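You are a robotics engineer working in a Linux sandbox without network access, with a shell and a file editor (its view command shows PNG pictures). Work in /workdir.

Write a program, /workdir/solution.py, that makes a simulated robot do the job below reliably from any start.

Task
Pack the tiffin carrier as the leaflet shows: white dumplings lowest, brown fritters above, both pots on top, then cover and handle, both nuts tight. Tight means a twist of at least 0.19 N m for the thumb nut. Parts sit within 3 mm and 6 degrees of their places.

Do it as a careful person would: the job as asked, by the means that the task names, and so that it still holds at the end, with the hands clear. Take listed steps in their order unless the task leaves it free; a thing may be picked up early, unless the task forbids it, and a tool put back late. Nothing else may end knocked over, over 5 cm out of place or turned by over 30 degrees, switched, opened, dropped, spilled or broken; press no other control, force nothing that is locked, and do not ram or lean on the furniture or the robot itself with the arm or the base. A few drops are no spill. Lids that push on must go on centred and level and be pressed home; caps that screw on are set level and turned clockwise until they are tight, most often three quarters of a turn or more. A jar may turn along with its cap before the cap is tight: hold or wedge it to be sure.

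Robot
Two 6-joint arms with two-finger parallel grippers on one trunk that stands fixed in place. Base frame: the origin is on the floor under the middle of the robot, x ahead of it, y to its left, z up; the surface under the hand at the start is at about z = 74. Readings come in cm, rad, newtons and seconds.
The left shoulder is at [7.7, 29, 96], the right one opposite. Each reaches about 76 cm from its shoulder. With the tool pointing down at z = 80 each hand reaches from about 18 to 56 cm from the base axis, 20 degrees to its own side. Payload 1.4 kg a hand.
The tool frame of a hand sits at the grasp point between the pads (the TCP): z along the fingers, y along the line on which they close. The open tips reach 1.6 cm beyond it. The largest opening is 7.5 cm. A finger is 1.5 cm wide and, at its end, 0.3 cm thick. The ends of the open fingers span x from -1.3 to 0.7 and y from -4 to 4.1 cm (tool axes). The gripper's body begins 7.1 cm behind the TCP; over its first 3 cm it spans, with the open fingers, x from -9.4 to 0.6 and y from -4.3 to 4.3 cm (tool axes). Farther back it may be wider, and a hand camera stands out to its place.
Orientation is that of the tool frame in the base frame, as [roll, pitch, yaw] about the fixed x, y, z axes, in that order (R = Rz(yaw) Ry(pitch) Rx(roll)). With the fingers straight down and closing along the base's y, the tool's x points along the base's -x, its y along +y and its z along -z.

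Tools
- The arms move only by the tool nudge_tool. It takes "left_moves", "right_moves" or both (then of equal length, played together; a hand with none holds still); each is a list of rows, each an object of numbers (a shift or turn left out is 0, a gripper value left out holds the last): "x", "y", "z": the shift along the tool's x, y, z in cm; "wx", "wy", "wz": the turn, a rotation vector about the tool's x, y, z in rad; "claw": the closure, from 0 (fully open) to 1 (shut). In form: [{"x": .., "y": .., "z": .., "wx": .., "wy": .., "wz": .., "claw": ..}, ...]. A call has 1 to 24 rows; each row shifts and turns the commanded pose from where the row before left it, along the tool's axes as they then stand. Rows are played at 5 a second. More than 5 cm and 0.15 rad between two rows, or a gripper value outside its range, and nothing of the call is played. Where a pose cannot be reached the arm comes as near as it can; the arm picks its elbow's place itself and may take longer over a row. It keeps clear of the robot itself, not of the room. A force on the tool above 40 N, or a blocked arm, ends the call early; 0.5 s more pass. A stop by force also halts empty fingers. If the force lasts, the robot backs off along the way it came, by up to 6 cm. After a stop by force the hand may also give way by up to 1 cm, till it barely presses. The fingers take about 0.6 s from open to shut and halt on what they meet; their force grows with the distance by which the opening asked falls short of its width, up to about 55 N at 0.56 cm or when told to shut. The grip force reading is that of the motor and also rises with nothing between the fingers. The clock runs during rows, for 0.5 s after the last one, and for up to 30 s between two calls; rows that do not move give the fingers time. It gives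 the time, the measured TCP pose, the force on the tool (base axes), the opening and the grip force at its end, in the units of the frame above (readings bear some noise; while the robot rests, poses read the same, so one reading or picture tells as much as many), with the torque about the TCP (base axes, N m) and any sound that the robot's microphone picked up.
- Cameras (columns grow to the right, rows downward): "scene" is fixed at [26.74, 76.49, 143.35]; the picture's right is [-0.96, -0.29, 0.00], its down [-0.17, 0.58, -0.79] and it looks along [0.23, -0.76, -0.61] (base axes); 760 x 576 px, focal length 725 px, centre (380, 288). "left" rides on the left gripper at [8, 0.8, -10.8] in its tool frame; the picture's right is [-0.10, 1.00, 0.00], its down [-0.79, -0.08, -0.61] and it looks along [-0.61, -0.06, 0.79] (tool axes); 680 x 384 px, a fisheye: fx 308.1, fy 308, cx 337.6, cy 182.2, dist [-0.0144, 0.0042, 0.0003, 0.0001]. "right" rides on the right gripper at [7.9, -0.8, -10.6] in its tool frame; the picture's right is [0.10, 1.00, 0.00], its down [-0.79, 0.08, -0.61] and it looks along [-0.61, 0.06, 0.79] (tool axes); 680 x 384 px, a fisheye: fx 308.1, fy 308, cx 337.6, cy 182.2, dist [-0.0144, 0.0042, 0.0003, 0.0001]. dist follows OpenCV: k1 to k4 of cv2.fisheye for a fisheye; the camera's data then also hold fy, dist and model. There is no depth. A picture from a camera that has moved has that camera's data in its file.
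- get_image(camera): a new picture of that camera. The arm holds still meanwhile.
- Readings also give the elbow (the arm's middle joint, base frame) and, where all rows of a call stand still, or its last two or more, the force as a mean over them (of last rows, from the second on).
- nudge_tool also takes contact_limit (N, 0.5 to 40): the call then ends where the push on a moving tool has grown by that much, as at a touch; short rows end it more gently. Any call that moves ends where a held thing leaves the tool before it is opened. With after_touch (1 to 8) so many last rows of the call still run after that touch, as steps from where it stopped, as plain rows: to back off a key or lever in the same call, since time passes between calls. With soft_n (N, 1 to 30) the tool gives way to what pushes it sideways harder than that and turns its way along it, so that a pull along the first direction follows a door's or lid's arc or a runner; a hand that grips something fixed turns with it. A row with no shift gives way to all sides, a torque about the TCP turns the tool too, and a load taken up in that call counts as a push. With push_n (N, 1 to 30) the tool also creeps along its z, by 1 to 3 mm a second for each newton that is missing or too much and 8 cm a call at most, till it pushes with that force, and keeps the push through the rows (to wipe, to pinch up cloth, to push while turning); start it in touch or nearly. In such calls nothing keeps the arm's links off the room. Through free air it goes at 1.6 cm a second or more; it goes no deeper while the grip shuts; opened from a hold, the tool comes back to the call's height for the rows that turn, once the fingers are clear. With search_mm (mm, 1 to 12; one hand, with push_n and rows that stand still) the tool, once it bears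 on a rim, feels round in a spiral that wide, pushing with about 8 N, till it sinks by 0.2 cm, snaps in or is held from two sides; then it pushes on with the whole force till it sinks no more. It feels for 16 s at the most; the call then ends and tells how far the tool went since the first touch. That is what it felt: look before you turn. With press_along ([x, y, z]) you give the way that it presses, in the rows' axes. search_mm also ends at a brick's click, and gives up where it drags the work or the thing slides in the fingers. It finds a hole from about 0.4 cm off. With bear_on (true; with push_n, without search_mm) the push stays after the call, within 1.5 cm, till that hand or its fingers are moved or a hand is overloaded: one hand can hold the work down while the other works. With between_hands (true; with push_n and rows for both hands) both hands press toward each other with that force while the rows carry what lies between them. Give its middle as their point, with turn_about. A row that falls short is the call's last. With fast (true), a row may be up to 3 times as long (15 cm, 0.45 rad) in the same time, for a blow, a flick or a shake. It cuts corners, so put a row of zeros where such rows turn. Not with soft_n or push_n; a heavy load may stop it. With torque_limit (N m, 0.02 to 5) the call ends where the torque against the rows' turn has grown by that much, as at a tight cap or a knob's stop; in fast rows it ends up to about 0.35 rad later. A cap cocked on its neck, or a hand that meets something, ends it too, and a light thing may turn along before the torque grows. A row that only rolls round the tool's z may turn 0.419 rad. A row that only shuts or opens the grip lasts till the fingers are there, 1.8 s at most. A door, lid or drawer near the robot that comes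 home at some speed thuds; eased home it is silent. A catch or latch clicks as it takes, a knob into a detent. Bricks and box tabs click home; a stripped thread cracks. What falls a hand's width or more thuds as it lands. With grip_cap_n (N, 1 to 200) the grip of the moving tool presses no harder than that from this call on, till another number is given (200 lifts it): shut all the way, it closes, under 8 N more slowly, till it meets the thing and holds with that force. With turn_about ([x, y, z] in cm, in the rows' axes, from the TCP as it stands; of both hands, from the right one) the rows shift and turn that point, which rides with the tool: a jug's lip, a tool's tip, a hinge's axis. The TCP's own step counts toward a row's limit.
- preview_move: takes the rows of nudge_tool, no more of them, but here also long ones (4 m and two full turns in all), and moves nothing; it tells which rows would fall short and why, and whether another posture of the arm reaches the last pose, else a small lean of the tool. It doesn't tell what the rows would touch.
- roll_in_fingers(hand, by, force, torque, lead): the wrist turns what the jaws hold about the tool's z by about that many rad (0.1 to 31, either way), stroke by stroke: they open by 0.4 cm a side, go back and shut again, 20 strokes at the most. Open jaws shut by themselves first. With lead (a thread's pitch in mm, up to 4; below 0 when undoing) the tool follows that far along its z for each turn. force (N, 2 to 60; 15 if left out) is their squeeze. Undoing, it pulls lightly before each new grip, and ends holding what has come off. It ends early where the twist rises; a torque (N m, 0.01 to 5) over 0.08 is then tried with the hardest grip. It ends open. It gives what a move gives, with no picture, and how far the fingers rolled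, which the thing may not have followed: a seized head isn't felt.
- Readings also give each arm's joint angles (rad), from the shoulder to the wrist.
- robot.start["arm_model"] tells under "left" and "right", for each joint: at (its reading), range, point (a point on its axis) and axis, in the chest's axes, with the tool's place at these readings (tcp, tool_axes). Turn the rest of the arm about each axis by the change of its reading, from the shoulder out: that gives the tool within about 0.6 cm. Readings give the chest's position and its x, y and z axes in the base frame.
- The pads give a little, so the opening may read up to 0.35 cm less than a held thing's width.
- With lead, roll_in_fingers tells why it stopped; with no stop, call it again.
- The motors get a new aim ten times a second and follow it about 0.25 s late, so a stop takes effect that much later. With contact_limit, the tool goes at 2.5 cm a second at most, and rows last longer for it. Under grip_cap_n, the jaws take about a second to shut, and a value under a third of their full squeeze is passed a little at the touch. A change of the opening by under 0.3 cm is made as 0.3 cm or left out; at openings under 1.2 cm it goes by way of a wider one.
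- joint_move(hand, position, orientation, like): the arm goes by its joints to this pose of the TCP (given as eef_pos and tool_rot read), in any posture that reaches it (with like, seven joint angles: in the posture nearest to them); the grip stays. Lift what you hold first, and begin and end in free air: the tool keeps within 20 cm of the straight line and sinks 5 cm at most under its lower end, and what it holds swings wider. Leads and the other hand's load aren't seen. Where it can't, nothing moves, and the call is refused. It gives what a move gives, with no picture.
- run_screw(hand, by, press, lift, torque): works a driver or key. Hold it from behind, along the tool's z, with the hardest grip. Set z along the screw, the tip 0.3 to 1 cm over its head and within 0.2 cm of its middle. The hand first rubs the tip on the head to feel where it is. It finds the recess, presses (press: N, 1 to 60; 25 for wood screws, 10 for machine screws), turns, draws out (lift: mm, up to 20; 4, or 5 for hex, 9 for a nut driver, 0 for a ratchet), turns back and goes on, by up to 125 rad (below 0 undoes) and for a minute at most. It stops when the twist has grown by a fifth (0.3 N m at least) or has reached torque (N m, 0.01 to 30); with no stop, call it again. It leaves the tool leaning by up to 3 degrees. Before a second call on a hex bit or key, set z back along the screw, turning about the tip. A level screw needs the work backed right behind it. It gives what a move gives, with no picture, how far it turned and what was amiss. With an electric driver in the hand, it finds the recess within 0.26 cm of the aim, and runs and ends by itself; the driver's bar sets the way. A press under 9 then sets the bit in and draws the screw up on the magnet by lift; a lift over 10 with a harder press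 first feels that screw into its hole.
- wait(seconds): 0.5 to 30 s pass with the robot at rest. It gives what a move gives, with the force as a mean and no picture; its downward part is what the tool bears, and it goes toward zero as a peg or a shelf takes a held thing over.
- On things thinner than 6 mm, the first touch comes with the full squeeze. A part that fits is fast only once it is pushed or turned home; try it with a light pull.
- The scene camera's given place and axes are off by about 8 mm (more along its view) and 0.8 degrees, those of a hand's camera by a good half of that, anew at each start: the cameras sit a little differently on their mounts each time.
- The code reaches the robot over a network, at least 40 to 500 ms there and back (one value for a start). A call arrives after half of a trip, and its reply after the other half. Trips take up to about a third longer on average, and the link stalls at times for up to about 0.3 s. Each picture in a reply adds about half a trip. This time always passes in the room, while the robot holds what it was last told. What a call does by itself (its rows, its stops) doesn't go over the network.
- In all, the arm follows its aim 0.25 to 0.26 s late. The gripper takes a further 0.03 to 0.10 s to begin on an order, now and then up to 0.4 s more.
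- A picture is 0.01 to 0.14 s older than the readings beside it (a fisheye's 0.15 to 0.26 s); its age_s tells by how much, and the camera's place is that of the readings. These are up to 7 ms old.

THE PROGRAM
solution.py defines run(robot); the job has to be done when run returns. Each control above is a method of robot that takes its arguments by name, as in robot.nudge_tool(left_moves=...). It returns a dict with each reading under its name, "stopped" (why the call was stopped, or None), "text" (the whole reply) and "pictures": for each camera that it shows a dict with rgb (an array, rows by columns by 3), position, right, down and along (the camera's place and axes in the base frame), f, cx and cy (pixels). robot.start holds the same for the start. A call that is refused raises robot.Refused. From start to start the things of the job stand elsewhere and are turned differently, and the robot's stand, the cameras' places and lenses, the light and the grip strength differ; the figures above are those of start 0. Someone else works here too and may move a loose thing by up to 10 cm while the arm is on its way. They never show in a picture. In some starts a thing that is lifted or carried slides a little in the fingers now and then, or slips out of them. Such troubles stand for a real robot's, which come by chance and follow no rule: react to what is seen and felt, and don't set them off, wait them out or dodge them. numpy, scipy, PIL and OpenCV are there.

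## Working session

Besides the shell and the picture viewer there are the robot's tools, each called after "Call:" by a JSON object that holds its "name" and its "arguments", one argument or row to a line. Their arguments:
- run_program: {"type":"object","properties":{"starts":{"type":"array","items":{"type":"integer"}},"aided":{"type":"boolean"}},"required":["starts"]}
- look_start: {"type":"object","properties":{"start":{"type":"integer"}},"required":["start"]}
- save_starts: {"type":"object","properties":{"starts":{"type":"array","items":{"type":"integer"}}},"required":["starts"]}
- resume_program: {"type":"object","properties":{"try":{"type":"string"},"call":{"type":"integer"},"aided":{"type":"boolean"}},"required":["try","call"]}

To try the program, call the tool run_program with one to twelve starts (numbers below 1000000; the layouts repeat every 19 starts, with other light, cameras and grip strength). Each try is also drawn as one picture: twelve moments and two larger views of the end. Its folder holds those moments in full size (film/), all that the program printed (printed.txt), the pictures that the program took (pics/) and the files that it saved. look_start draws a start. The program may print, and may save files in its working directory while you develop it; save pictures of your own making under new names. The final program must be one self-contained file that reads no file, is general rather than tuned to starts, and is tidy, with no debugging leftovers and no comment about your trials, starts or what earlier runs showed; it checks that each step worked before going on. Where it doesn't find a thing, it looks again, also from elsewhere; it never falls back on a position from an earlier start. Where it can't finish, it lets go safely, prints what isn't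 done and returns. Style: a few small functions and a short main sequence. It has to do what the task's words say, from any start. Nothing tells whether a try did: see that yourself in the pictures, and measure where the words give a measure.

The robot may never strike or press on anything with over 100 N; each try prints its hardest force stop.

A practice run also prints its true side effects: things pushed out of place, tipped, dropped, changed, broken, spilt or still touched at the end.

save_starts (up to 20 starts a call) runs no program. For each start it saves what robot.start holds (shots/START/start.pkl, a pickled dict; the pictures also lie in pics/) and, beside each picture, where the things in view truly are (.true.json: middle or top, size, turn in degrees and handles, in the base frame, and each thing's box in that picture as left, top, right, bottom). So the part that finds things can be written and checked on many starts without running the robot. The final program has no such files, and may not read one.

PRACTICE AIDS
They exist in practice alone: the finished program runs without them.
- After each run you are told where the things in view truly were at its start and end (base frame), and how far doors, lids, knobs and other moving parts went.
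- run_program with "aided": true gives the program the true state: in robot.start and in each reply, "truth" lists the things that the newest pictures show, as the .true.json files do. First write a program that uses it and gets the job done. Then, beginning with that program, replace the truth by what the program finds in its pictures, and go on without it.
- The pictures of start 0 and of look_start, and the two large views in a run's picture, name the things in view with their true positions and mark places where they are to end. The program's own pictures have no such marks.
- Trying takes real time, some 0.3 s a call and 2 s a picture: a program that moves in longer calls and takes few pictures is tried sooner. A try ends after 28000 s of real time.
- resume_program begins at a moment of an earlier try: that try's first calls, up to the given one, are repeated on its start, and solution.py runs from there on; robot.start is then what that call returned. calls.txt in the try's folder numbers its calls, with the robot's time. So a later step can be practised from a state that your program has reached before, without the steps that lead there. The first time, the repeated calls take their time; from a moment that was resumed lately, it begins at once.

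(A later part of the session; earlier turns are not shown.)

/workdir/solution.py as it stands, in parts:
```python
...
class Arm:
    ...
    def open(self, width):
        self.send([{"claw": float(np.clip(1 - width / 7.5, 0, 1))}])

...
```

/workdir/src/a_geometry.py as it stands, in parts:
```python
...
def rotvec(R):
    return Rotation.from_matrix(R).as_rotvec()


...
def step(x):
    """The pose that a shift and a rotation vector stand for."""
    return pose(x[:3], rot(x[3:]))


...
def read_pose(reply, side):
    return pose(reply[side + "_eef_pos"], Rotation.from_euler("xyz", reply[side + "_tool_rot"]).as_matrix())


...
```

```bash
cd /workdir && cat src/e_plan.py src/g_act.py
```

```text
# ---------------------------------------------------------------- the things and how to hold them

TURNS = np.array([pose(R=yawed(a)) for a in range(0, 360, 5)])
LEANS = range(12, 53, 4)
CORNER = np.array([0.6, 0, 1.6])        # the lowest corner of a leaning finger, in the tool frame


def round_grips(low):
    """Grips across an upright cylinder, with the fingers down to a height: by heading and lean."""
    return TURNS[:, None] @ np.array([pose([0, 0, low], aim(0, lean)) @ pose(-CORNER) for lean in LEANS])


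def wall_grips():
    return TURNS[:, None] @ np.array([pose([6.88, 0, 2.5], aim(side, lean)) @ pose(-CORNER)
                                      for side in (-90, 90) for lean in LEANS])


def bar_grips():
    def grip(heading, lean, side):
        z = aim(heading, lean)[:, 2]
        y = side * unit(np.cross(z, [1, 0, 0]))
        return pose([0, 0, 4.7], np.c_[np.cross(y, z), y, z]) @ pose([0.6, 0, -0.3])
    return np.array([[grip(a, lean, side) for side in (-1, 1) for lean in LEANS] for a in range(0, 360, 5)])


class Kind:
    """What all things of one sort have in common."""

    def __init__(self, name, outline, height, grips, width, force, under=None):
        self.name, self.outline, self.height, self.grips = name, outline, height, grips
        self.width, self.force, self.under, self.lugged = width, force, under, under is not None
        eyes = [[0, 1, 99.0]] + [60 * toward(a) + [0, 0, 5] for a in (0, 90, 180, 270)]
        cloud = np.concatenate([outline(np.array(eye))[:, :3] for eye in eyes])
        self.cloud = cloud[np.unique((cloud / 0.35).round(), axis=0, return_index=True)[1]]


CARRIER = Kind("carrier", carrier_outline, 17.1, None, 0, 0, 0)
FOUR = Kind("four-well tier", tier_outline, 4.55, wall_grips(), 0.2, 200, 3.33)
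TWO = Kind("two-well tier", tier_outline, 4.55, wall_grips(), 0.2, 200, 3.33)
COVER = Kind("cover", cover_outline, 2.3, round_grips(1.35), 2.1, 200, 0)
HANDLE = Kind("handle", handle_outline, 5.5, bar_grips(), 1.45, 200, 0)
DUMPLING = Kind("dumpling", ball_outline, 3.3, round_grips(0.8), 3.4, 3)
FRITTER = Kind("fritter", ball_outline, 3.3, round_grips(0.8), 3.4, 3)
POT = Kind("pot", pot_outline, 3.6, round_grips(2.4), 4.85, 30)
NUT = Kind("nut", nut_outline, 1.6, round_grips(0.5), 2.55, 200)


class Thing:
    """A thing of the job. It lies free, or it rides on a holder: an arm or the carrier."""

    def __init__(self, kind, T):
        self.kind = kind
        self.put(T)

    def put(self, T, holder=None):
        self.holder, self.local = holder, inv(holder.T) @ T if holder else T

    @property
    def T(self):
        return self.holder.T @ self.local if self.holder else self.local

    @property
    def cloud(self):
        return apply(self.T, self.kind.cloud)


# ---------------------------------------------------------------- choosing grips

HAND = np.array([(x, y, z) for x in np.linspace(-9.4, 0.6, 5) for y in (-4.5, 0, 4.5) for z in range(-22, -6, 3)]
                + [(x * (2.8 - z), y, z) for x in (0, -0.65) for y in (-2, 2) for z in (-4, -1.5, 1.5)] + [(8.5, 0, -11.5)])


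def strain(arm, T):
    """The cost of tool poses: it grows toward the arm's limits and is infinite beyond them."""
    chain = arm.chain
    T = inv(chain.level) @ T
    z = T[..., :3, 2]
    wrist = (T @ [-4.4, 0, -16.5, 1])[..., :3] - chain.base - chain.errors[6:9]
    out = unit(wrist * [1, 1, 0])
    side = np.cross(UP, out)
    ahead = unit(np.cross(z, side))
    down = np.cross(side, ahead)
    fourth = wrist - 7.37 * down - 2.0 * out - 4.1 * UP
    span = norm(fourth)
    forearm = np.arctan2(fourth[..., 2], (fourth * out).sum(-1)) - np.arccos(np.minimum((span - 62 / span) / 50.4, 1))
    pitch = np.degrees(forearm - np.arctan2(down[..., 2], (down * out).sum(-1))) - 13.7
    roll = np.degrees(np.arccos(np.clip(-(T[..., :3, 0] * ahead).sum(-1), -1, 1)))
    yaw = np.degrees(np.arcsin(np.clip((z * side).sum(-1), -1, 1)))
    loads = np.array([np.maximum(span - 42, 0) / 8.7, np.maximum(30 - span, 0) / 12, pitch / 82, yaw / 68, roll / 110]) ** 4
    return np.where(loads.max(0) < 1, loads.sum(0), np.inf)


def hand_room(arm, T, points, opening=None, ground=75.3):
    """The least distance of points from the hand at T; without an opening the fingers don't count."""
    x, y, z = apply(inv(T), points).T
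    y = abs(y)
    lens = apply(arm.chain.camera @ step(arm.chain.errors[9:]), [0, 0, -1])
    room = np.minimum(np.max([x - 0.6, -9.4 - x, y - 4.5, z + 7.1, -22 - z], 0), norm(points - apply(T, lens)) - 1.9)
    if opening is not None:
        thick = np.interp(z, [-7.1, -3.4, -0.9, 1.6], [2.4, 1.75, 0.7, 0.3])
        room = np.minimum(room, np.max([z - 1.6, -7.1 - z, x - 0.6, 0.84 * (0.646 * z - 1.81 - x),
                                        opening / 2 - y, y - opening / 2 - thick], 0))
    return min(room.min(initial=9), apply(T, lens)[2] - 1.9 - ground)


def grip_costs(arm, kind, T, obstacles, opening, rises=(0, 4)):
    """The cost of each grip on a thing at T, for a hand that comes and leaves from above."""
    hands = T @ kind.grips
    cost = sum(strain(arm, pose(UP * rise) @ hands) for rise in rises) / len(rises)
    near, own = obstacles[norm(obstacles - T[:3, 3]) < 27], apply(T, kind.cloud)
    for k in map(tuple, np.argwhere(np.isfinite(cost))):
        room = min([hand_room(arm, moved(hands[k], UP * rise), near, opening) for rise in rises]
                   + [hand_room(arm, hands[k], own)])
        cost[k] += 0.25 / room if room > 0.05 else np.inf
    if kind.outline is tier_outline:
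        cost[abs(wrap(np.arange(0, 360, 5), 180)) < 24] = np.inf
    return cost + 1 + kind.grips[..., 2, 2]


def alike(kind, cost):
    """For each grip, the least cost among the grips that are the same on this thing."""
    if not kind.lugged:
        return np.broadcast_to(cost.min(0), cost.shape)
    twin = np.roll(cost, 36, 0)
    return np.minimum(cost, np.roll(twin, len(LEANS), 1) if kind is HANDLE else twin)


def best(cost):
    return np.unravel_index(cost.argmin(), cost.shape)


def meeting(scene, kind, give, take):
    """The left hand's grip, the right hand's, and where in the air a tier goes from one to the other."""
    grips = kind.grips.reshape(-1, 4, 4)
    give, take = give.ravel(), take.ravel()
    lefts, rights = (np.argsort(cost)[:min(150, np.isfinite(cost).sum())] for cost in (give, take))
    if not len(lefts) or not len(rights):
        return None
    middle = scene.carrier.T[:3, 3]
    spots = [(x, y, 83) for x in (30, 35, 40) for y in (-4, 4, 12) if norm(middle[:2] - (x, y)) > 23]
    places = np.array([pose(spot) @ turn for spot in spots for turn in TURNS[::2]])
    hands = [places @ grips[k, None] for k in (lefts, rights)]
    left, right = (strain(arm, T) + np.where((T @ [0, 0, -20, 1])[..., 1] * side > 8, 0, np.inf)
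                   for arm, T, side in zip((scene.left, scene.right), hands, (1, -1)))
    cost = left[:, None] + right + (give[lefts, None] + take[rights])[..., None]
    least = cost.min(2)
    for i, j in zip(*np.unravel_index(least.argsort(None)[:np.isfinite(least).sum()], least.shape)):
        G, H = grips[lefts[i]], grips[rights[j]]
        if norm(G[:3, 3] - H[:3, 3]) > 9 and hand_room(scene.left, G, apply(H, HAND), 2, -99) > 3.5:
            return least[i, j], G, H, places[cost[i, j].argmin()]


# ---------------------------------------------------------------- getting about

TIPS = 17.1     # height of the rods' tips over the carrier's foot


class Scene:
    """The two arms and the things of the job."""

    def __init__(self, robot):
        self.left, self.right = Arm(robot, "left"), Arm(robot, "right")
        self.things, self.carrier, self.leaflet = [], None, np.zeros((0, 3))

    def other(self, arm):
        return self.left if arm is self.right else self.right

    def held(self, arm):
        return next((t for t in self.things if t.holder is arm), None)

    def obstacles(self, but=None):
        return np.concatenate([self.leaflet] + [t.cloud for t in self.things if t is not but])


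def travel(scene, arm, T):
    """Takes the hand, and what it holds, to T by a way that keeps clear."""
    load = scene.held(arm)
    obstacles = np.r_[scene.obstacles(load), apply(scene.other(arm).T, HAND)]
    tree = cKDTree(obstacles)

    def room(hand):
        near = obstacles[tree.query_ball_point(apply(hand, [0, 0, -8]), 20)]
        cloud = apply(hand @ load.local, load.kind.cloud[::3]) if load else hand[None, :3, 3]
        return min(hand_room(arm, hand, near, arm.width), tree.query(cloud)[0].min(), cloud[:, 2].min() - 75.2)

    def lifted(hand, rise, back):
        return moved(hand, rise * UP - back * toward(arm.heading(hand[:3, 3])))

    ways, enough = [], min(2.5, 0.9 * room(arm.T), 0.9 * room(T))
    for rise, back in ((0, 0), (4, 0), (4, 5), (8, 0), (8, 6), (13, 4), (13, 12), (4, 14), (18, 16)):
        for stops in ([lifted(arm.T, rise, back)], [lifted(T, rise, back)],
                      [lifted(arm.T, rise, back), lifted(T, rise, back)]) if rise else ([],):
            angles = [arm.chain.motors(stop) for stop in stops] + [arm.motors(T)]
            if all(q is not None for q in angles):
                path = [arm.chain.hand(q) for a, b in zip([arm.q] + angles, angles) for q in np.linspace(a, b, 14)[1:]]
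                ways.append((min(map(room, path[:-1])), stops))
                if ways[-1][0] >= enough:
                    return arm.go(*stops, T, pace=3 if load else 4.5)
    arm.go(*max(ways, key=lambda way: way[0])[1], T, pace=3)


def park(scene, arm):
    travel(scene, arm, arm.at([24, 1.45 * arm.chain.base[1], 100], 15))


def make_way(scene, arm, T):
    """Parks the other arm if it is near T or beyond it."""
    other = scene.other(arm)
    if not scene.held(other) and (other.T[1, 3] - T[1, 3]) * np.sign(other.chain.base[1]) < 18:
        park(scene, other)


def watch(scene):
    """Sets the left hand's camera on the carrier, across the right one's line of sight."""
    spot = scene.carrier.T[:3, 3] + 30 * toward(125) + 26 * UP
    T = pose(spot, aim(-52, 40))
    if norm(scene.left.T[:3, 3] - spot) > 3:
        travel(scene, scene.left, T)


def lower(arm, T, within=0.1):
    """Comes down onto T from straight above."""
    arm.line(moved(T, 1.5 * UP))
    arm.settle(moved(T, 1.2 * UP), 0.15, 2)
    arm.line(moved(T, 0.4 * UP))
    arm.settle(T, within, 4)


# ---------------------------------------------------------------- handling

def refit(thing, views, spread, least=0.45, reaches=(8, 5, 3, 2, 2)):
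    T, share = fit(thing.kind.outline, thing.T, views, spread, reaches)
    print('   refit',thing.kind.name,T[:3,3],'by',twist(inv(thing.T)@T)*[1,1,1,57,57,57],round(share,2))
    if share < least:
        raise Trouble(f"the {thing.kind.name} is not where it was expected")
    thing.put(T, thing.holder)


def gape(kind):
    return min(kind.width + (2.4 if kind.lugged else 1.6), 7.5)


def check_hold(arm, part):
    """Finds how a part sits in the hand."""
    if abs(arm.width - part.kind.width) > (0.12 if part.kind.width < 1 else 0.45):
        raise Trouble(f"the {part.kind.name} is not in the hand")
    spread = [0.3, 0.3, 0.3, 4, 4, 6] if part.kind.lugged else [0.12, 0.12, 0.12, 3, 3, 0.1]
    refit(part, [arm.look()], spread, reaches=(14, 9, 5, 3, 2, 2))


def pick(scene, arm, part, grip):
    make_way(scene, arm, part.T @ grip)
    arm.open(gape(part.kind))
    travel(scene, arm, moved(part.T @ grip @ pose([0, 0, -2]), 4 * UP))
    refit(part, [arm.look()], [0.3, 0.3, 0.15, 1, 1, 2])
    lower(arm, part.T @ grip)
    arm.shut(part.kind.force)
    giver = part.holder
    part.put(arm.T @ inv(grip), arm)
    if giver:
        giver.open(2.4)
        giver.line(moved(giver.T @ pose([0, 0, -3]), 3 * UP))
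    else:
        arm.line(moved(arm.T, 4 * UP))
    check_hold(arm, part)


def let_go(scene, arm, part, holder=None):
    arm.open(max(part.kind.width + 0.8, 1.4))
    part.put(part.T, holder)
    arm.line(moved(arm.T, 3.5 * UP))


def align(scene, part):
    """Measures the rods against the part that hangs over them, with both cameras."""
    own, side = scene.right.look(), scene.left.look()
    refit(part, [own], [0.2, 0.2, 0.2, 2, 2, 2], reaches=(6, 4, 2, 2))
    seen, share = fit(part.kind.outline, part.T, [side], [0.3, 0.3, 0.3, 0.1, 0.1, 0.1], (5, 3, 2, 2))
    side.T = moved(side.T, part.T[:3, 3] - seen[:3, 3])
    T, share2 = fit(rods_outline, scene.carrier.T, [own, side], [0.3, 0.3, 0.01, 0.05, 0.05, 1], (5, 3, 2, 2))
    print('   align: side off',seen[:3,3]-part.T[:3,3],round(share,2),'carrier by',T[:3,3]-scene.carrier.T[:3,3],round(share2,2))
    scene.carrier.put(T)


def thread(scene, part, seat):
    """Slides a part's lugs down the rods, till it sits at a height over the carrier's foot."""
    arm, carrier = scene.right, scene.carrier
    top = TIPS - part.kind.under

    def hand(height):
        options = [carrier.T @ pose(height * UP) @ turn @ inv(part.local) for turn in TURNS[::36]]
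        return min(options, key=lambda T: strain(arm, moved(T, -5 * toward(arm.heading(T[:3, 3])))))

    def holes():
        return (apply(inv(carrier.T) @ part.T, [[ROD, 0, 0], [-ROD, 0, 0]]) * np.sign(carrier.T[:3, 0] @ part.T[:3, 0]) ** np.array([1, 1, 0])
                - [[ROD, 0, top], [-ROD, 0, top]])

    front = -carrier.T[:3, 1] * np.sign(carrier.T[0, 1])
    travel(scene, arm, moved(hand(top + 2.5), 10 * front))
    check_hold(arm, part)
    arm.line(moved(hand(top + 1.5), 2 * front))
    arm.line(hand(top + 0.9))
    for attempt in range(5):
        arm.settle(hand(top + 0.6), 0.15, 3)
        align(scene, part)
        print('   holes',holes().round(2).tolist())
        arm.line(hand(top + 0.4))
        arm.settle(hand(top + 0.25), 0.07, 4)
        for depth in (0.05, 0.15, 0.4, 0.7, 0.9):
            arm.line(hand(top - depth))
            print('   holes',holes().round(2).tolist())
            if holes()[:, 2].max() + depth > 0.55:
                break
        align(scene, part)
        print('   holes after',holes().round(2).tolist())
        if holes()[:, 2].max() < -0.35:
            break
        arm.line(hand(top + 1))
    else:
        raise Trouble(f"the {part.kind.name} does not go onto the rods")
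    for height in np.linspace(top - 1, seat + 0.5, int((top - seat) / 2.5) + 2)[1:]:
        arm.line(hand(height))
        print('   holes',holes().round(2).tolist())
    arm.settle(hand(seat + 0.05), 0.15, 3)
    let_go(scene, arm, part, carrier)
```

```bash
cd /workdir && cat src/z_exp.py tmp/x7.py tmp/dev.py tmp/vs.py tmp/tune.py tmp/t19.py
```

```text
import pickle, sys, os, time
np.set_printoptions(precision=2,suppress=True,linewidth=160)
LOG=[]
class Spy:
    def __init__(s,robot): s.r=robot; s.start=robot.start; s.Refused=robot.Refused; s.truth={}; s.n=0; s.note(robot.start)
    def note(s,r):
        s.last=r.get('truth') or []
    def __getattr__(s,k):
        def f(**kw):
            r=getattr(s.r,k)(**kw); s.n+=1; s.note(r)
            if r.get('stopped'): print('   STOP',s.n,r['stopped'])
            for l in r.get('text','').split('\n'):
                if l and not l.startswith(('t:','left_','right_','chest','right joints','left joints')) and k!='get_image': print('   ',s.n,l[:300])
            return r
        return f
def setup(robot,s=0):
    sys.stdout=open('out.txt','w')
    spy=Spy(robot); now=robot.start
    spy.start=pickle.load(open(f'/workdir/shots/{s}/start.pkl','rb'))
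    L,R=Arm(spy,'left'),Arm(spy,'right')
    E=pickle.load(open(f'/workdir/tmp/err{s}.pkl','rb'))
    for A in (L,R):
        A.chain.errors=E[A.side]; A.chain.level=E['level']
        A.take(now if 'left_eef_pos' in now else robot.wait(seconds=.5))
    return spy,L,R
KN={'four':FOUR,'two-':TWO,'rice':DUMPLING,'unni':FRITTER,'chut':POT,'carrier c':COVER,'carry':HANDLE,'tiff':CARRIER,'thumb':NUT}
def true_things(s):
    import json
    T={}
    for c in ['scene','left','right']:
        for t in json.load(open(f'/workdir/shots/{s%19}/pics/000_{c}.true.json'))['things']: T[(t['name'],tuple(t['centre']))]=t
    return [Thing([v for n,v in KN.items() if t['name'].startswith(n)][0],pose(t['centre'],yawed(t['yaw']))@pose([0,0,-t['size'][2]/2])) for t in T.values()]
_look=Arm.look
def look(A):
    v=_look(A); v.tag=sys._getframe(1).f_code.co_name; v.truth=A.robot.last; v.side=A.side; LOG.append(v)
    print('snap',len(LOG)-1,'call',A.robot.n,v.tag,A.side,A.T[:3,3],'w',A.width,[(t['name'][:9],t['centre'],t['yaw'],t['tilt']) for t in v.truth if any(k in t['name'] for k in SHOW) and norm(np.array(t['centre'])-A.T[:3,3])<NEAR])
    return v
Arm.look=look; SHOW=['']; NEAR=13
def keep(scene,name='scene.pkl'):
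    T=scene.things; code=lambda h: None if h is None else h.side if isinstance(h,Arm) else T.index(h)
    pickle.dump([(t.kind.name,t.local,code(t.holder)) for t in T],open(name,'wb')); print('KEPT',name,'at call',scene.left.robot.n)
def scene_of(L,R,name=None):
    sc=Scene.__new__(Scene); sc.left,sc.right,sc.leaflet=L,R,np.zeros((0,3)); K={k.name:k for k in KN.values()}
    if name:
        D=pickle.load(open('/workdir/runs/'+name,'rb')); sc.things=[Thing(K[n],T) for n,T,h in D]
        for t,(n,T,h) in zip(sc.things,D): t.holder=None if h is None else getattr(sc,h) if isinstance(h,str) else sc.things[h]
    else: sc.things=true_things(START)
    sc.carrier=[t for t in sc.things if t.kind is CARRIER][0]; return sc
def state(A,tag='',T=None):
    r=A.reply; s=A.side
    print(A.robot.n,tag,'at',A.T[:3,3],'' if T is None else ('miss',(A.T[:3,3]-T[:3,3]).round(2).tolist(),np.degrees(rotvec(A.T[:3,:3]@T[:3,:3].T)).round(1).tolist()),'F',r[s+'_wrist_force'],'M',r[s+'_ft_torque'],'w',A.width,r[s+'_finger_force'])
def finish():
    pickle.dump([v.__dict__|{'chain':v.chain.__dict__,'tones':None,'mask':None} for v in LOG],open('views.pkl','wb')); sys.stdout.close(); sys.stdout=sys.__stdout__
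def run(robot):
    so=sys.stdout
    try: main(*setup(robot,START))
    except Exception:
        import traceback; traceback.print_exc(file=sys.stdout)
    finish(); sys.stdout=so
START=0
def lugged(sc,part,seat):
    L,R=sc.left,sc.right; kind=part.kind; top=TIPS-kind.under+1-seat; t0=time.time()
    put=alike(kind,grip_costs(R,kind,sc.carrier.T@pose(seat*UP),sc.obstacles(part),kind.width+1.2,(0,top/2,top)))
    both_=put+grip_costs(R,kind,part.T,sc.obstacles(part),gape(kind))
    if np.isfinite(both_.min()):
        print('direct',both_.min(),best(both_)); pick(sc,R,part,kind.grips[best(both_)])
    else:
        c,G,H,M=meeting(sc,kind,grip_costs(L,kind,part.T,sc.obstacles(part),gape(kind)),put); print('meet',c,G[:3,3],H[:3,3],M[:3,3],bearing(M[:3,0]),np.degrees(np.arccos(-G[2,2])),np.degrees(np.arccos(-H[2,2])),time.time()-t0)
        pick(sc,L,part,G); travel(sc,L,M@inv(part.local)); check_hold(L,part); pick(sc,R,part,H)
    watch(sc); thread(sc,part,seat); R.look(); L.look()
def main(robot,L,R):
    sc=scene_of(L,R)
    part=min([t for t in sc.things if t.kind is FOUR],key=lambda t:t.T[0,3])
    lugged(sc,part,.6); keep(sc)
import sys,pickle,json,glob,os,time
for _f in sorted(glob.glob('/workdir/src/[a-y]_*.py')): exec(compile(open(_f).read(),_f,'exec'))
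from scipy.optimize import least_squares
np.set_printoptions(precision=2,suppress=True,linewidth=160)
def truth(s):
    T={}
    for c in ['scene','left','right']:
        for t in json.load(open(f'/workdir/shots/{s%19}/pics/000_{c}.true.json'))['things']:
            T[(t['name'],tuple(t['centre']))]=t
    return list(T.values())
def start(s): return pickle.load(open(f'/workdir/shots/{s}/start.pkl','rb'))
def circ(r,n=48,z=0):
    a=np.linspace(0,2*np.pi,n,endpoint=False); return np.c_[r*np.cos(a),r*np.sin(a),np.full(n,z)]
def dots(m,uv,col=(0,255,255),s=1,o=(0,0),r=0):
    for u in np.atleast_2d(uv):
        if np.isfinite(u).all() and abs(u).max()<5000: cv2.circle(m,(int(round((u[0]-o[0]+.5)*s-.5)),int(round((u[1]-o[1]+.5)*s-.5))),r,col,-1)
def sheet(t,cols,name='tmp/sheet.png'):
    h=max(a.shape[0] for a in t); w=max(a.shape[1] for a in t)
    t=[cv2.copyMakeBorder(a if a.ndim==3 else cv2.cvtColor(a,cv2.COLOR_GRAY2BGR),0,h-a.shape[0],0,w-a.shape[1],0) for a in t]
    while len(t)%cols: t.append(t[0]*0)
    cv2.imwrite('/workdir/'+name,np.vstack([np.hstack(t[i:i+cols]) for i in range(0,len(t),cols)]))
def label(m,s): cv2.putText(m,str(s),(4,16),0,.55,(0,255,255),1); return m
def oldviews(run,s,chains=None):
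    log=pickle.load(open(run+'/log.pkl','rb')); st=start(s)
    chains=chains or {k:Chain(st,k) for k in('left','right')}; V=[]; last={}
    for l in log:
        if l['cam']=='scene': continue
        c=chains[l['side']]; q=c.ik(l['T'],l['q']); q=l['q'] if q is None else q
        b=q+c.sag(q); b[0]-=np.clip(q[0]-last.get(l['side'],c.at[0]),-c.PLAY,c.PLAY); last[l['side']]=q[0]
        v=View(l['pic'],c,b,l['width']); v.log=l; V.append(v)
    return chains,V
def retone(v):
    lab = cv2.cvtColor(cv2.GaussianBlur(v.rgb.astype(np.float32) / 255, (0, 0), 0.6), cv2.COLOR_RGB2Lab)
    v.tones = np.dstack([lab[..., 0], 1.5 * cv2.GaussianBlur(lab[..., 1:], (0, 0), 0.6)])
    if not hasattr(v.chain,'level'): v.chain.level=np.eye(4)
    v.mask=v.clear(); return v
def ortho(v,T,w,h,res,grid=1.0,g=0.8):
    a,b=np.meshgrid(np.arange(-w/2,w/2,res),np.arange(h/2,-h/2,-res))
    px=v.pixel(apply(T,np.stack([a,b,0*a],-1))).astype(np.float32)
    m=cv2.remap((255*(v.rgb[...,::-1]/255.)**g).astype(np.uint8),px,None,cv2.INTER_CUBIC)
    if grid:
      for x in np.arange(-int(w/2),w/2,grid):
        for y in np.arange(-int(h/2),h/2,grid): cv2.circle(m,(int(round((x+w/2)/res)),int(round((h/2-y)/res))),1 if (x%5 or y%5) else 2,(0,0,255),-1)
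    return m
def views(run):
    out=[]; chains={}
    for d in pickle.load(open(run+'/views.pkl','rb')):
        v=View.__new__(View); v.__dict__.update(d)
        if v.side not in chains: c=chains[v.side]=Chain.__new__(Chain); c.__dict__.update(d['chain'])
        v.chain=chains[v.side]; out.append(retone(v))
    return out
def bgr(v,g=0.8): return np.ascontiguousarray((255*(v.rgb[...,::-1]/255.)**g).astype(np.uint8))
exec(open('tmp/dev.py').read())
V=views(sys.argv[1]); idx=eval(sys.argv[2]); cols=int(sys.argv[3]) if len(sys.argv)>3 else 2
sheet([label(np.ascontiguousarray(bgr(V[i])[::-1,::-1]),f'{i} {V[i].tag}') for i in idx],cols)
exec(open('tmp/dev.py').read())
def tune(shape,dims,groups,reaches=(5,3,2,2,1.5),free=None,quiet=False):
    """groups: list of [T,[views]]; dims dict; shape(eye,**dims)."""
    keys=list(free if free is not None else dims); dims=dict(dims)
    for r in reaches:
        obs=[]
        for g,(T,vs) in enumerate(groups):
            for v in vs:
                if not hasattr(v,'mask') or v.mask is None: v.mask=v.clear()
                eye=apply(inv(T),v.T[:3,3]); o=shape(eye,**dims)
                if not len(o): continue
                P=apply(T,o[:,:3]); at,n,off,w=edges(v,P,o[:,3:6]@T[:3,:3].T,o[:,6],r)
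                ok=(sample(v.mask,at[None])[0]>0)&(w>1.5)
                if ok.sum()<4: continue
                cols=np.zeros((len(o),len(keys)+6*len(groups)))
                for j,k in enumerate(keys):
                    o2=shape(eye,**{**dims,k:dims[k]+1e-5})
                    if len(o2)==len(o): cols[:,j]=((v.pixel(apply(T,o2[:,:3]))-at)*n).sum(1)/1e-5
                for j in range(6): cols[:,len(keys)+6*g+j]=((v.pixel(apply(T@step(np.eye(6)[j]*1e-5),o[:,:3]))-at)*n).sum(1)/1e-5
                obs.append((cols[ok],off[ok]))
        J=np.concatenate([o[0] for o in obs]); y=np.concatenate([o[1] for o in obs]); x=np.zeros(J.shape[1])
        for _ in range(10):
            w=1/(1+((y-J@x)/(r/4))**2); A=J.T@(J*w[:,None])+np.eye(len(x))*3; x=np.linalg.solve(A,J.T@(w*y))
        for j,k in enumerate(keys): dims[k]+=x[j]
        for g in range(len(groups)): groups[g][0]=groups[g][0]@step(x[len(keys)+6*g:][:6])
    sd=np.sqrt(np.diag(np.linalg.inv(A)))*.5
    if not quiet: print({k:(round(float(dims[k]),3),round(float(s),3)) for k,s in zip(keys,sd)},'med',np.median(abs(y-J@x)).round(2),len(y))
    return dims
def show(shape,T,v,s=3,pad=15,size=None,**dims):
    o=shape(apply(inv(T),v.T[:3,3]),**dims); px=v.pixel(apply(T,o[:,:3]))
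    a=np.clip(px.min(0)-pad,0,None).astype(int); b=np.clip(px.max(0)+pad,0,[680,384]).astype(int)
    if (b-a).min()<4: return np.zeros((10,10,3),np.uint8)
    if size: s=min(size[0]/(b-a)[0],size[1]/(b-a)[1])
    m=cv2.resize(bgr(v)[a[1]:b[1],a[0]:b[0]],None,fx=s,fy=s,interpolation=cv2.INTER_CUBIC); dots(m,px,s=s,o=a,r=1); return np.ascontiguousarray(m[::-1,::-1])
def old():
    ch,V,W,X,P=pickle.load(open('tmp/cal0.pkl','rb')); return [retone(v) for v in V+W+X]
def close(A,p,d=32,e=.3): return [v for v in A if norm(v.T[:3,3]-p)<d and unit(v.T[:3,3]-p)[2]>e and sample(v.clear(),v.pixel(np.array(p,float))[None,None])[0,0]]
exec(open('tmp/dev.py').read())
class Rb: pass
def arms(s):
    r=Rb(); r.start=start(s); return Arm(r,'left'),Arm(r,'right')
KN={'four':FOUR,'two-':TWO,'rice':DUMPLING,'unni':FRITTER,'chut':POT,'carrier c':COVER,'carry':HANDLE,'tiff':CARRIER,'thumb':NUT}
def things(s):
    out=[]
    for t in truth(s):
        k=[v for n,v in KN.items() if t['name'].startswith(n)][0]
        out.append(Thing(k,pose(t['centre'],yawed(t['yaw']))@pose([0,0,-t['size'][2]/2])))
    return out
if __name__=='__main__' and not globals().get('LIB'):
  L,R=arms(0); rng=np.random.default_rng(0)
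  for i in range(12):
    T=R.at(rng.uniform([25,-50,78],[65,10,100]),rng.uniform(0,60),rng.uniform(-70,70),rng.uniform(-60,60)); q=R.chain.motors(T)
    print(strain(R,T).round(2),None if q is None else np.degrees(q).round())
  for s in range(19):
    Th=things(s); C=[t for t in Th if t.kind is CARRIER][0]; out=[]; t0=time.time()
    for kind,z in((TWO,.6),(TWO,9.7),(COVER,14.25),(HANDLE,14.65)):
        p=[t for t in Th if t.kind is kind]
        if not p: out.append('?'); continue
        p=p[0]; obs=np.concatenate([t.cloud for t in Th if t is not p and (z<1 or t.kind in(CARRIER,TWO,COVER,HANDLE))])
        top=17.1-(3.33 if kind is TWO else 0)+1-z
        put=alike(kind,grip_costs(R,kind,C.T@pose([0,0,z]),obs,kind.width+1,(0,top/2,top))); get=grip_costs(R,kind,p.T,obs,kind.width+2)
        k=np.unravel_index(put.argmin(),put.shape); tot=put+get; j=np.unravel_index(tot.argmin(),put.shape)
        out.append(f'{kind.name[:5]} put {put.min():.1f} n{np.isfinite(put).sum()//2} a{k[0]*5} l{LEANS[k[1]%11]} get {get.min():.1f} both {tot.min():.1f} l{LEANS[j[1]%11]}')
    print(s,' | '.join(out),round(time.time()-t0,1))
```

View /workdir/start0/pics/000_scene.png

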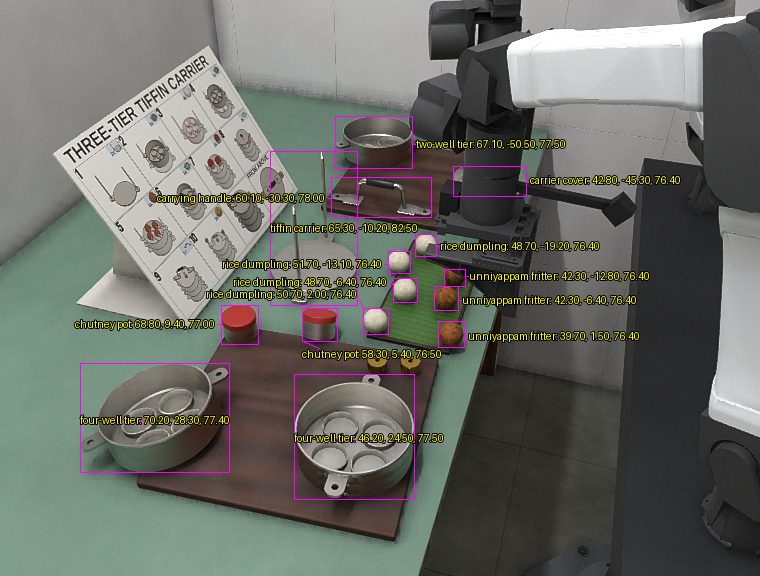

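```bash
cd /workdir && cat runs/010_start0/out.txt | cut -c1-260; cat runs/010_start0/calls.txt | cut -c1-150; cat old/e3.py | tail -40
```

```text
direct 1.2819424501085201 (np.int64(48), np.int64(10))
snap 0 call 4 pick right [38.99 25.05 84.64] w 2.62 [('four-well', [46.2, 24.5, 77.5], -86.0, 0)]
   refit four-well tier [46.34 24.52 75.04] by [-0.01  0.15 -0.16  0.21 -0.2   0.66] 0.95
Traceback (most recent call last):
  File "solution.py", line 982, in run
    try: main(*setup(robot,START))
         ~~~~^^^^^^^^^^^^^^^^^^^^^
  File "solution.py", line 1000, in main
    lugged(sc,part,.6); keep(sc)
    ~~~~~~^^^^^^^^^^^^
  File "solution.py", line 992, in lugged
    print('direct',both_.min(),best(both_)); pick(sc,R,part,kind.grips[best(both_)])
                                             ~~~~^^^^^^^^^^^^^^^^^^^^^^^^^^^^^^^^^^^
  File "solution.py", line 865, in pick
    check_hold(arm, part)
    ~~~~~~~~~~^^^^^^^^^^^
  File "solution.py", line 846, in check_hold
    raise Trouble(f"the {part.kind.name} is not in the hand")
<run_path>.Trouble: the four-well tier is not in the hand
1 2.7 s nudge_tool
2 3.8 s nudge_tool
3 7.4 s nudge_tool
4 7.6 s get_image
5 9.2 s nudge_tool
6 10.1 s nudge_tool
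7 11.0 s nudge_tool
8 11.8 s nudge_tool
9 12.8 s nudge_tool
10 13.6 s nudge_tool
11 14.5 s nudge_tool
12 15.6 s nudge_tool
13 17.0 s nudge_tool
def run(robot):
    import io,sys,os
    print(os.getcwd(), os.path.exists('/workdir/shots/0/start.pkl'))
    so=sys.stdout; sys.stdout=open('out.txt','w')
    L,R=Arm(robot,'left'),Arm(robot,'right')
    for A,B,sg in ((R,L,-1),(L,R,1)):
        B.go(B.at([25,-sg*45,100],0))
        for p,lean,roll,dh in [([27,32,100],0,0,0),([27,8,100],0,0,0),([42,32,100],12,0,0),([52,32,100],25,0,0),([42,8,100],15,0,0),
              ([50,10,98],30,0,-sg*10),([52,0,97],45,0,0),([55,5,97],60,0,sg*25),([50,5,97],40,0,-sg*30),([50,10,98],30,90,0),([50,10,98],30,-90,0),([55,0,97],55,60,0),([55,0,97],55,-60,0)]:
            A.go(A.at([p[0],sg*p[1]-5,p[2]],lean,roll,dh)); A.snap('s')
    # fingers seen by the other hand
    R.go(pose([40,-14,96],aim(90,50,0)))
    for T in (pose([41,-3,92],aim(0,20,0)),pose([41,-3,92],aim(-45,20,0)),pose([41,-3,92],aim(-90,20,0))):
        L.go(T); L.play([L.cmd]*3,claw=0); R.snap('f'); LOG[-1]['other']=L.T.copy()
    L.go(pose([41,-3,92],aim(0,20,0)),claw=1); R.snap('f'); LOG[-1]['other']=L.T.copy()
    save(); sys.stdout.close(); sys.stdout=so
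```

```bash
cd /workdir && python3 - <<'E'
s=open('src/g_act.py').read()
s=s.replace("""    if abs(arm.width - part.kind.width) > (0.12 if part.kind.width < 1 else 0.45):
""","""    print('   width',arm.width)
    if not max(part.kind.width - 0.45, 0.08) < arm.width < part.kind.width + 0.45:
""")
open('src/g_act.py','w').write(s)
E
cat > mk.sh <<'E'
#!/bin/bash
cd /workdir; cat src/[a-y]_*.py src/z_exp.py tmp/$1.py > solution.py; python3 -m py_compile solution.py; rm -rf __pycache__
E
chmod +x mk.sh; mv mk.sh tmp/mk.sh; tmp/mk.sh x7
```

```text
(no output)
```

Call:
{"name": "run_program", "arguments": {
  "starts": [0],
  "aided": true
}}

```text
start 0: the program ran to its end; ended at 17 s after 14 calls; force stops 0; side effects: carrier tier is still touched; picture: runs/011_start0/film.png
truly, at the start (base frame, cm): tiffin carrier middle [65.3, -10.2, 82.5], turned -83.0 degrees; four-well tier middle [70.2, 28.3, 77.4], turned -128.0 degrees; rice dumpling middle [50.7, 2.0, 76.4], turned 171.0 degrees; rice dumpling middle [48.7, -6.4, 76.4], turned -90.0 degrees; rice dumpling middle [51.7, -13.1, 76.4], turned 3.0 degrees; rice dumpling middle [48.7, -19.2, 76.4], turned -90.0 degrees; four-well tier middle [46.2, 24.5, 77.5], turned -86.0 degrees; unniyappam fritter middle [39.7, 1.5, 76.4], turned 55.0 degrees; unniyappam fritter middle [42.3, -6.4, 76.4], turned -90.0 degrees; unniyappam fritter middle [42.3, -12.8, 76.4], turned -90.0 degrees; unniyappam fritter middle [39.7, -18.2, 76.4], turned 85.0 degrees; two-well tier middle [67.1, -50.5, 77.5], turned -131.0 degrees; chutney pot middle [68.8, 9.4, 77.0], turned -74.0 degrees; chutney pot middle [58.3, 5.4, 76.5], turned -28.0 degrees; carrier cover middle [42.8, -45.3, 76.4],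 turned 105.0 degrees; carrying handle middle [60.1, -30.3, 78.0], turned 0.0 degrees
truly, at the end (base frame, cm): tiffin carrier middle [65.3, -10.2, 82.5], turned -83.0 degrees; four-well tier middle [70.2, 28.3, 77.4], turned -128.0 degrees; rice dumpling middle [50.7, 2.0, 76.4], turned 171.0 degrees; rice dumpling middle [48.7, -6.4, 76.4], turned -90.0 degrees; rice dumpling middle [51.7, -13.1, 76.4], turned 3.0 degrees; rice dumpling middle [48.7, -19.2, 76.4], turned -90.0 degrees; four-well tier middle [45.0, 22.9, 78.4], turned -90.0 degrees; unniyappam fritter middle [39.7, 1.5, 76.4], turned 55.0 degrees; unniyappam fritter middle [42.3, -6.4, 76.4], turned -90.0 degrees; unniyappam fritter middle [42.3, -12.8, 76.4], turned -90.0 degrees; unniyappam fritter middle [39.7, -18.2, 76.4], turned 85.0 degrees; two-well tier middle [67.1, -50.5, 77.5], turned -131.0 degrees; chutney pot middle [68.8, 9.4, 77.0], turned -74.0 degrees; chutney pot middle [58.3, 5.4, 76.5], turned -28.0 degrees; carrier cover middle [42.8, -45.3, 76.4], turned 105.0 degrees; carrying handle middle [60.1, -30.3, 78.0], turned 0.0 degrees
```

```bash
cd /workdir && cat runs/011_start0/out.txt | cut -c1-260
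```

```text
direct 1.2819424501085201 (np.int64(48), np.int64(10))
snap 0 call 4 pick right [38.99 25.05 84.64] w 2.62 [('four-well', [46.2, 24.5, 77.5], -86.0, 0)]
   refit four-well tier [46.34 24.52 75.04] by [-0.01  0.15 -0.16  0.21 -0.2   0.66] 0.95
   width 0.42
snap 1 call 14 check_hold right [38.88 25.7  80.04] w 0.42 [('four-well', [45.0, 22.9, 78.4], -90.0, 4)]
   refit four-well tier [45.14 23.17 76.38] by [  0.2   -0.24   0.38   1.46   2.19 -10.34] 0.33
Traceback (most recent call last):
  File "solution.py", line 983, in run
    try: main(*setup(robot,START))
         ~~~~^^^^^^^^^^^^^^^^^^^^^
  File "solution.py", line 1001, in main
    lugged(sc,part,.6); keep(sc)
    ~~~~~~^^^^^^^^^^^^
  File "solution.py", line 993, in lugged
    print('direct',both_.min(),best(both_)); pick(sc,R,part,kind.grips[best(both_)])
                                             ~~~~^^^^^^^^^^^^^^^^^^^^^^^^^^^^^^^^^^^
  File "solution.py", line 866, in pick
    check_hold(arm, part)
    ~~~~~~~~~~^^^^^^^^^^^
  File "solution.py", line 849, in check_hold
    refit(part, [arm.look()], spread, reaches=(14, 9, 5, 3, 2, 2))
    ~~~~~^^^^^^^^^^^^^^^^^^^^^^^^^^^^^^^^^^^^^^^^^^^^^^^^^^^^^^^^^
  File "solution.py", line 835, in refit
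    raise Trouble(f"the {thing.kind.name} is not where it was expected")
<run_path>.Trouble: the four-well tier is not where it was expected
```

```bash
cd /workdir && python3 tmp/vs.py runs/011_start0 "[0,1]" 2
```

```text
(no output)
```

View /workdir/tmp/sheet.png

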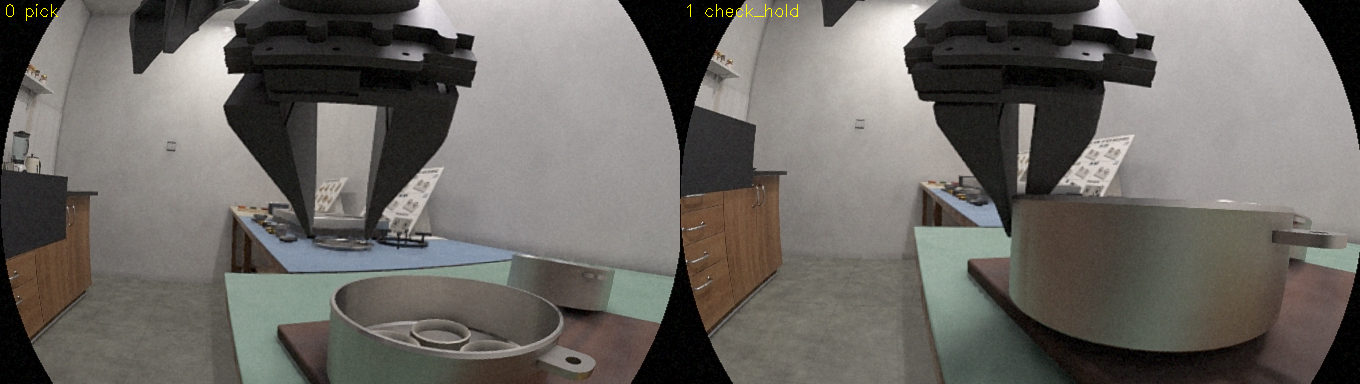

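```bash
cd /workdir && python3 - <<'E'
s=open('src/z_exp.py').read()
s=s.replace("""            if r.get('stopped'): print""","""            if k=='nudge_tool':
                for side in ('left','right'):
                    if side+'_moves' in kw:
                        C=s.cmd.get(side); C=read_pose(s.prev if 'left_eef_pos' in s.prev else r,side) if C is None else C
                        for w in kw[side+'_moves']: C=C@step(np.array([w.get(a,0.) for a in('x','y','z','wx','wy','wz')]))
                        s.cmd[side]=C; P=read_pose(r,side)
                        print(s.n,sys._getframe(3).f_code.co_name,side[0],len(kw[side+'_moves']),P[:3,3],'lag',P[:3,3]-C[:3,3],np.degrees(rotvec(P[:3,:3]@C[:3,:3].T)).round(1),'F',r[side+'_wrist_force'],'M',r[side+'_ft_torque'],'w',r[side+'_gripper_width'],r[side+'_finger_force'],file=s.tr,flush=True)
            if 'left_eef_pos' in r: s.prev=r
            if r.get('stopped'): print""")
s=s.replace("s.n=0; s.note","s.n=0; s.cmd={}; s.prev=robot.start; s.tr=open('trace.txt','w'); s.note")
open('src/z_exp.py','w').write(s)
E
tmp/mk.sh x7
```

```text
(no output)
```

Call:
{"name": "run_program", "arguments": {
  "starts": [0],
  "aided": true
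}}

```text
start 0: the program ran to its end; ended at 15 s after 11 calls; force stops 0; side effects: carrier tier is still touched; picture: runs/012_start0/film.png
truly, at the start (base frame, cm): tiffin carrier middle [65.3, -10.2, 82.5], turned -83.0 degrees; four-well tier middle [70.2, 28.3, 77.4], turned -128.0 degrees; rice dumpling middle [50.7, 2.0, 76.4], turned 171.0 degrees; rice dumpling middle [48.7, -6.4, 76.4], turned -90.0 degrees; rice dumpling middle [51.7, -13.1, 76.4], turned 3.0 degrees; rice dumpling middle [48.7, -19.2, 76.4], turned -90.0 degrees; four-well tier middle [46.2, 24.5, 77.5], turned -86.0 degrees; unniyappam fritter middle [39.7, 1.5, 76.4], turned 55.0 degrees; unniyappam fritter middle [42.3, -6.4, 76.4], turned -90.0 degrees; unniyappam fritter middle [42.3, -12.8, 76.4], turned -90.0 degrees; unniyappam fritter middle [39.7, -18.2, 76.4], turned 85.0 degrees; two-well tier middle [67.1, -50.5, 77.5], turned -131.0 degrees; chutney pot middle [68.8, 9.4, 77.0], turned -74.0 degrees; chutney pot middle [58.3, 5.4, 76.5], turned -28.0 degrees; carrier cover middle [42.8, -45.3, 76.4], turned 105.0 degrees; carrying handle middle [60.1, -30.3, 78.0], turned 0.0 degrees
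truly, at the end (base frame, cm): tiffin carrier middle [65.3, -10.2, 82.5], turned -83.0 degrees; four-well tier middle [70.2, 28.3, 77.4], turned -128.0 degrees; rice dumpling middle [50.7, 2.0, 76.4], turned 171.0 degrees; rice dumpling middle [48.7, -6.4, 76.4], turned -90.0 degrees; rice dumpling middle [51.7, -13.1, 76.4], turned 3.0 degrees; rice dumpling middle [48.7, -19.2, 76.4], turned -90.0 degrees; four-well tier middle [45.2, 22.8, 78.4], turned -91.0 degrees; unniyappam fritter middle [39.7, 1.5, 76.4], turned 55.0 degrees; unniyappam fritter middle [42.3, -6.4, 76.4], turned -90.0 degrees; unniyappam fritter middle [42.3, -12.8, 76.4], turned -90.0 degrees; unniyappam fritter middle [39.7, -18.2, 76.4], turned 85.0 degrees; two-well tier middle [67.1, -50.5, 77.5], turned -131.0 degrees; chutney pot middle [68.8, 9.4, 77.0], turned -74.0 degrees; chutney pot middle [58.3, 5.4, 76.5], turned -28.0 degrees; carrier cover middle [42.8, -45.3, 76.4], turned 105.0 degrees; carrying handle middle [60.1, -30.3, 78.0], turned 0.0 degrees
```

```bash
cd /workdir && cat runs/012_start0/trace.txt | cut -c1-260; ls runs/012_start0/film
```

```text
1 go l 10 [23.91 43.57 99.85] lag [-0.23  0.03  0.04] [ 0.1  0.3 -0.2] F [-2.1, -3.3, -3.3] M [0.01, -0.03, 0.02] w 7.49 0.0
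2 pick r 1 [ 35.09 -18.44  95.92] lag [ 0.02 -0.08  0.01] [-0.  -0.1 -0.2] F [3.5, 1.9, 2.2] M [-0.01, 0.04, -0.02] w 2.62 0.1
3 go r 15 [37.94 26.46 86.54] lag [ 0.19 -0.07  0.41] [ 0.3 -0.2 -0.6] F [1.4, 3.2, 0.6] M [-0.12, 0.14, -0.04] w 2.62 0.2
5 line r 4 [38.62 27.89 82.03] lag [ 0.14 -0.06  0.17] [ 0.1  0.2 -0.6] F [-6.2, -10.9, 1.6] M [0.06, -0.02, -0.04] w 2.62 0.1
6 line r 1 [38.78 27.98 81.52] lag [0.17 0.06 0.5 ] [ 0.2  0.1 -0.3] F [-2.2, -2.9, 1.4] M [-0.04, 0.01, -0.03] w 2.62 0.1
7 line r 1 [38.7  27.84 80.68] lag [0.05 0.07 0.39] [0.1 0.1 0.1] F [-5.5, -9.5, 2.2] M [0.07, -0.05, 0.06] w 2.62 0.1
8 line r 1 [38.83 27.87 80.74] lag [0.06 0.11 0.34] [ 0.4 -0.2  0.1] F [0.8, 2.0, -0.5] M [-0.04, 0.0, 0.04] w 2.62 0.1
9 pick r 1 [38.75 27.89 80.72] lag [-0.02  0.13  0.32] [ 0.3 -0.  -0.1] F [-2.2, -4.9, 1.0] M [0.07, 0.02, 0.06] w 0.42 55.2
10 line r 3 [38.28 26.87 81.63] lag [-0.53 -0.88 -2.78] [-3.2  2.  -0.1] F [-0.8, -1.4, -4.7] M [0.1, -0.04, 0.04] w 0.42 55.1
00_0s.png
01_0s.png
02_8s.png
03_8s.png
04_8s.png
05_8s.png
06_13s.png
07_13s.png
08_13s.png
09_13s.png
10_15s.png
11_15s.png
```

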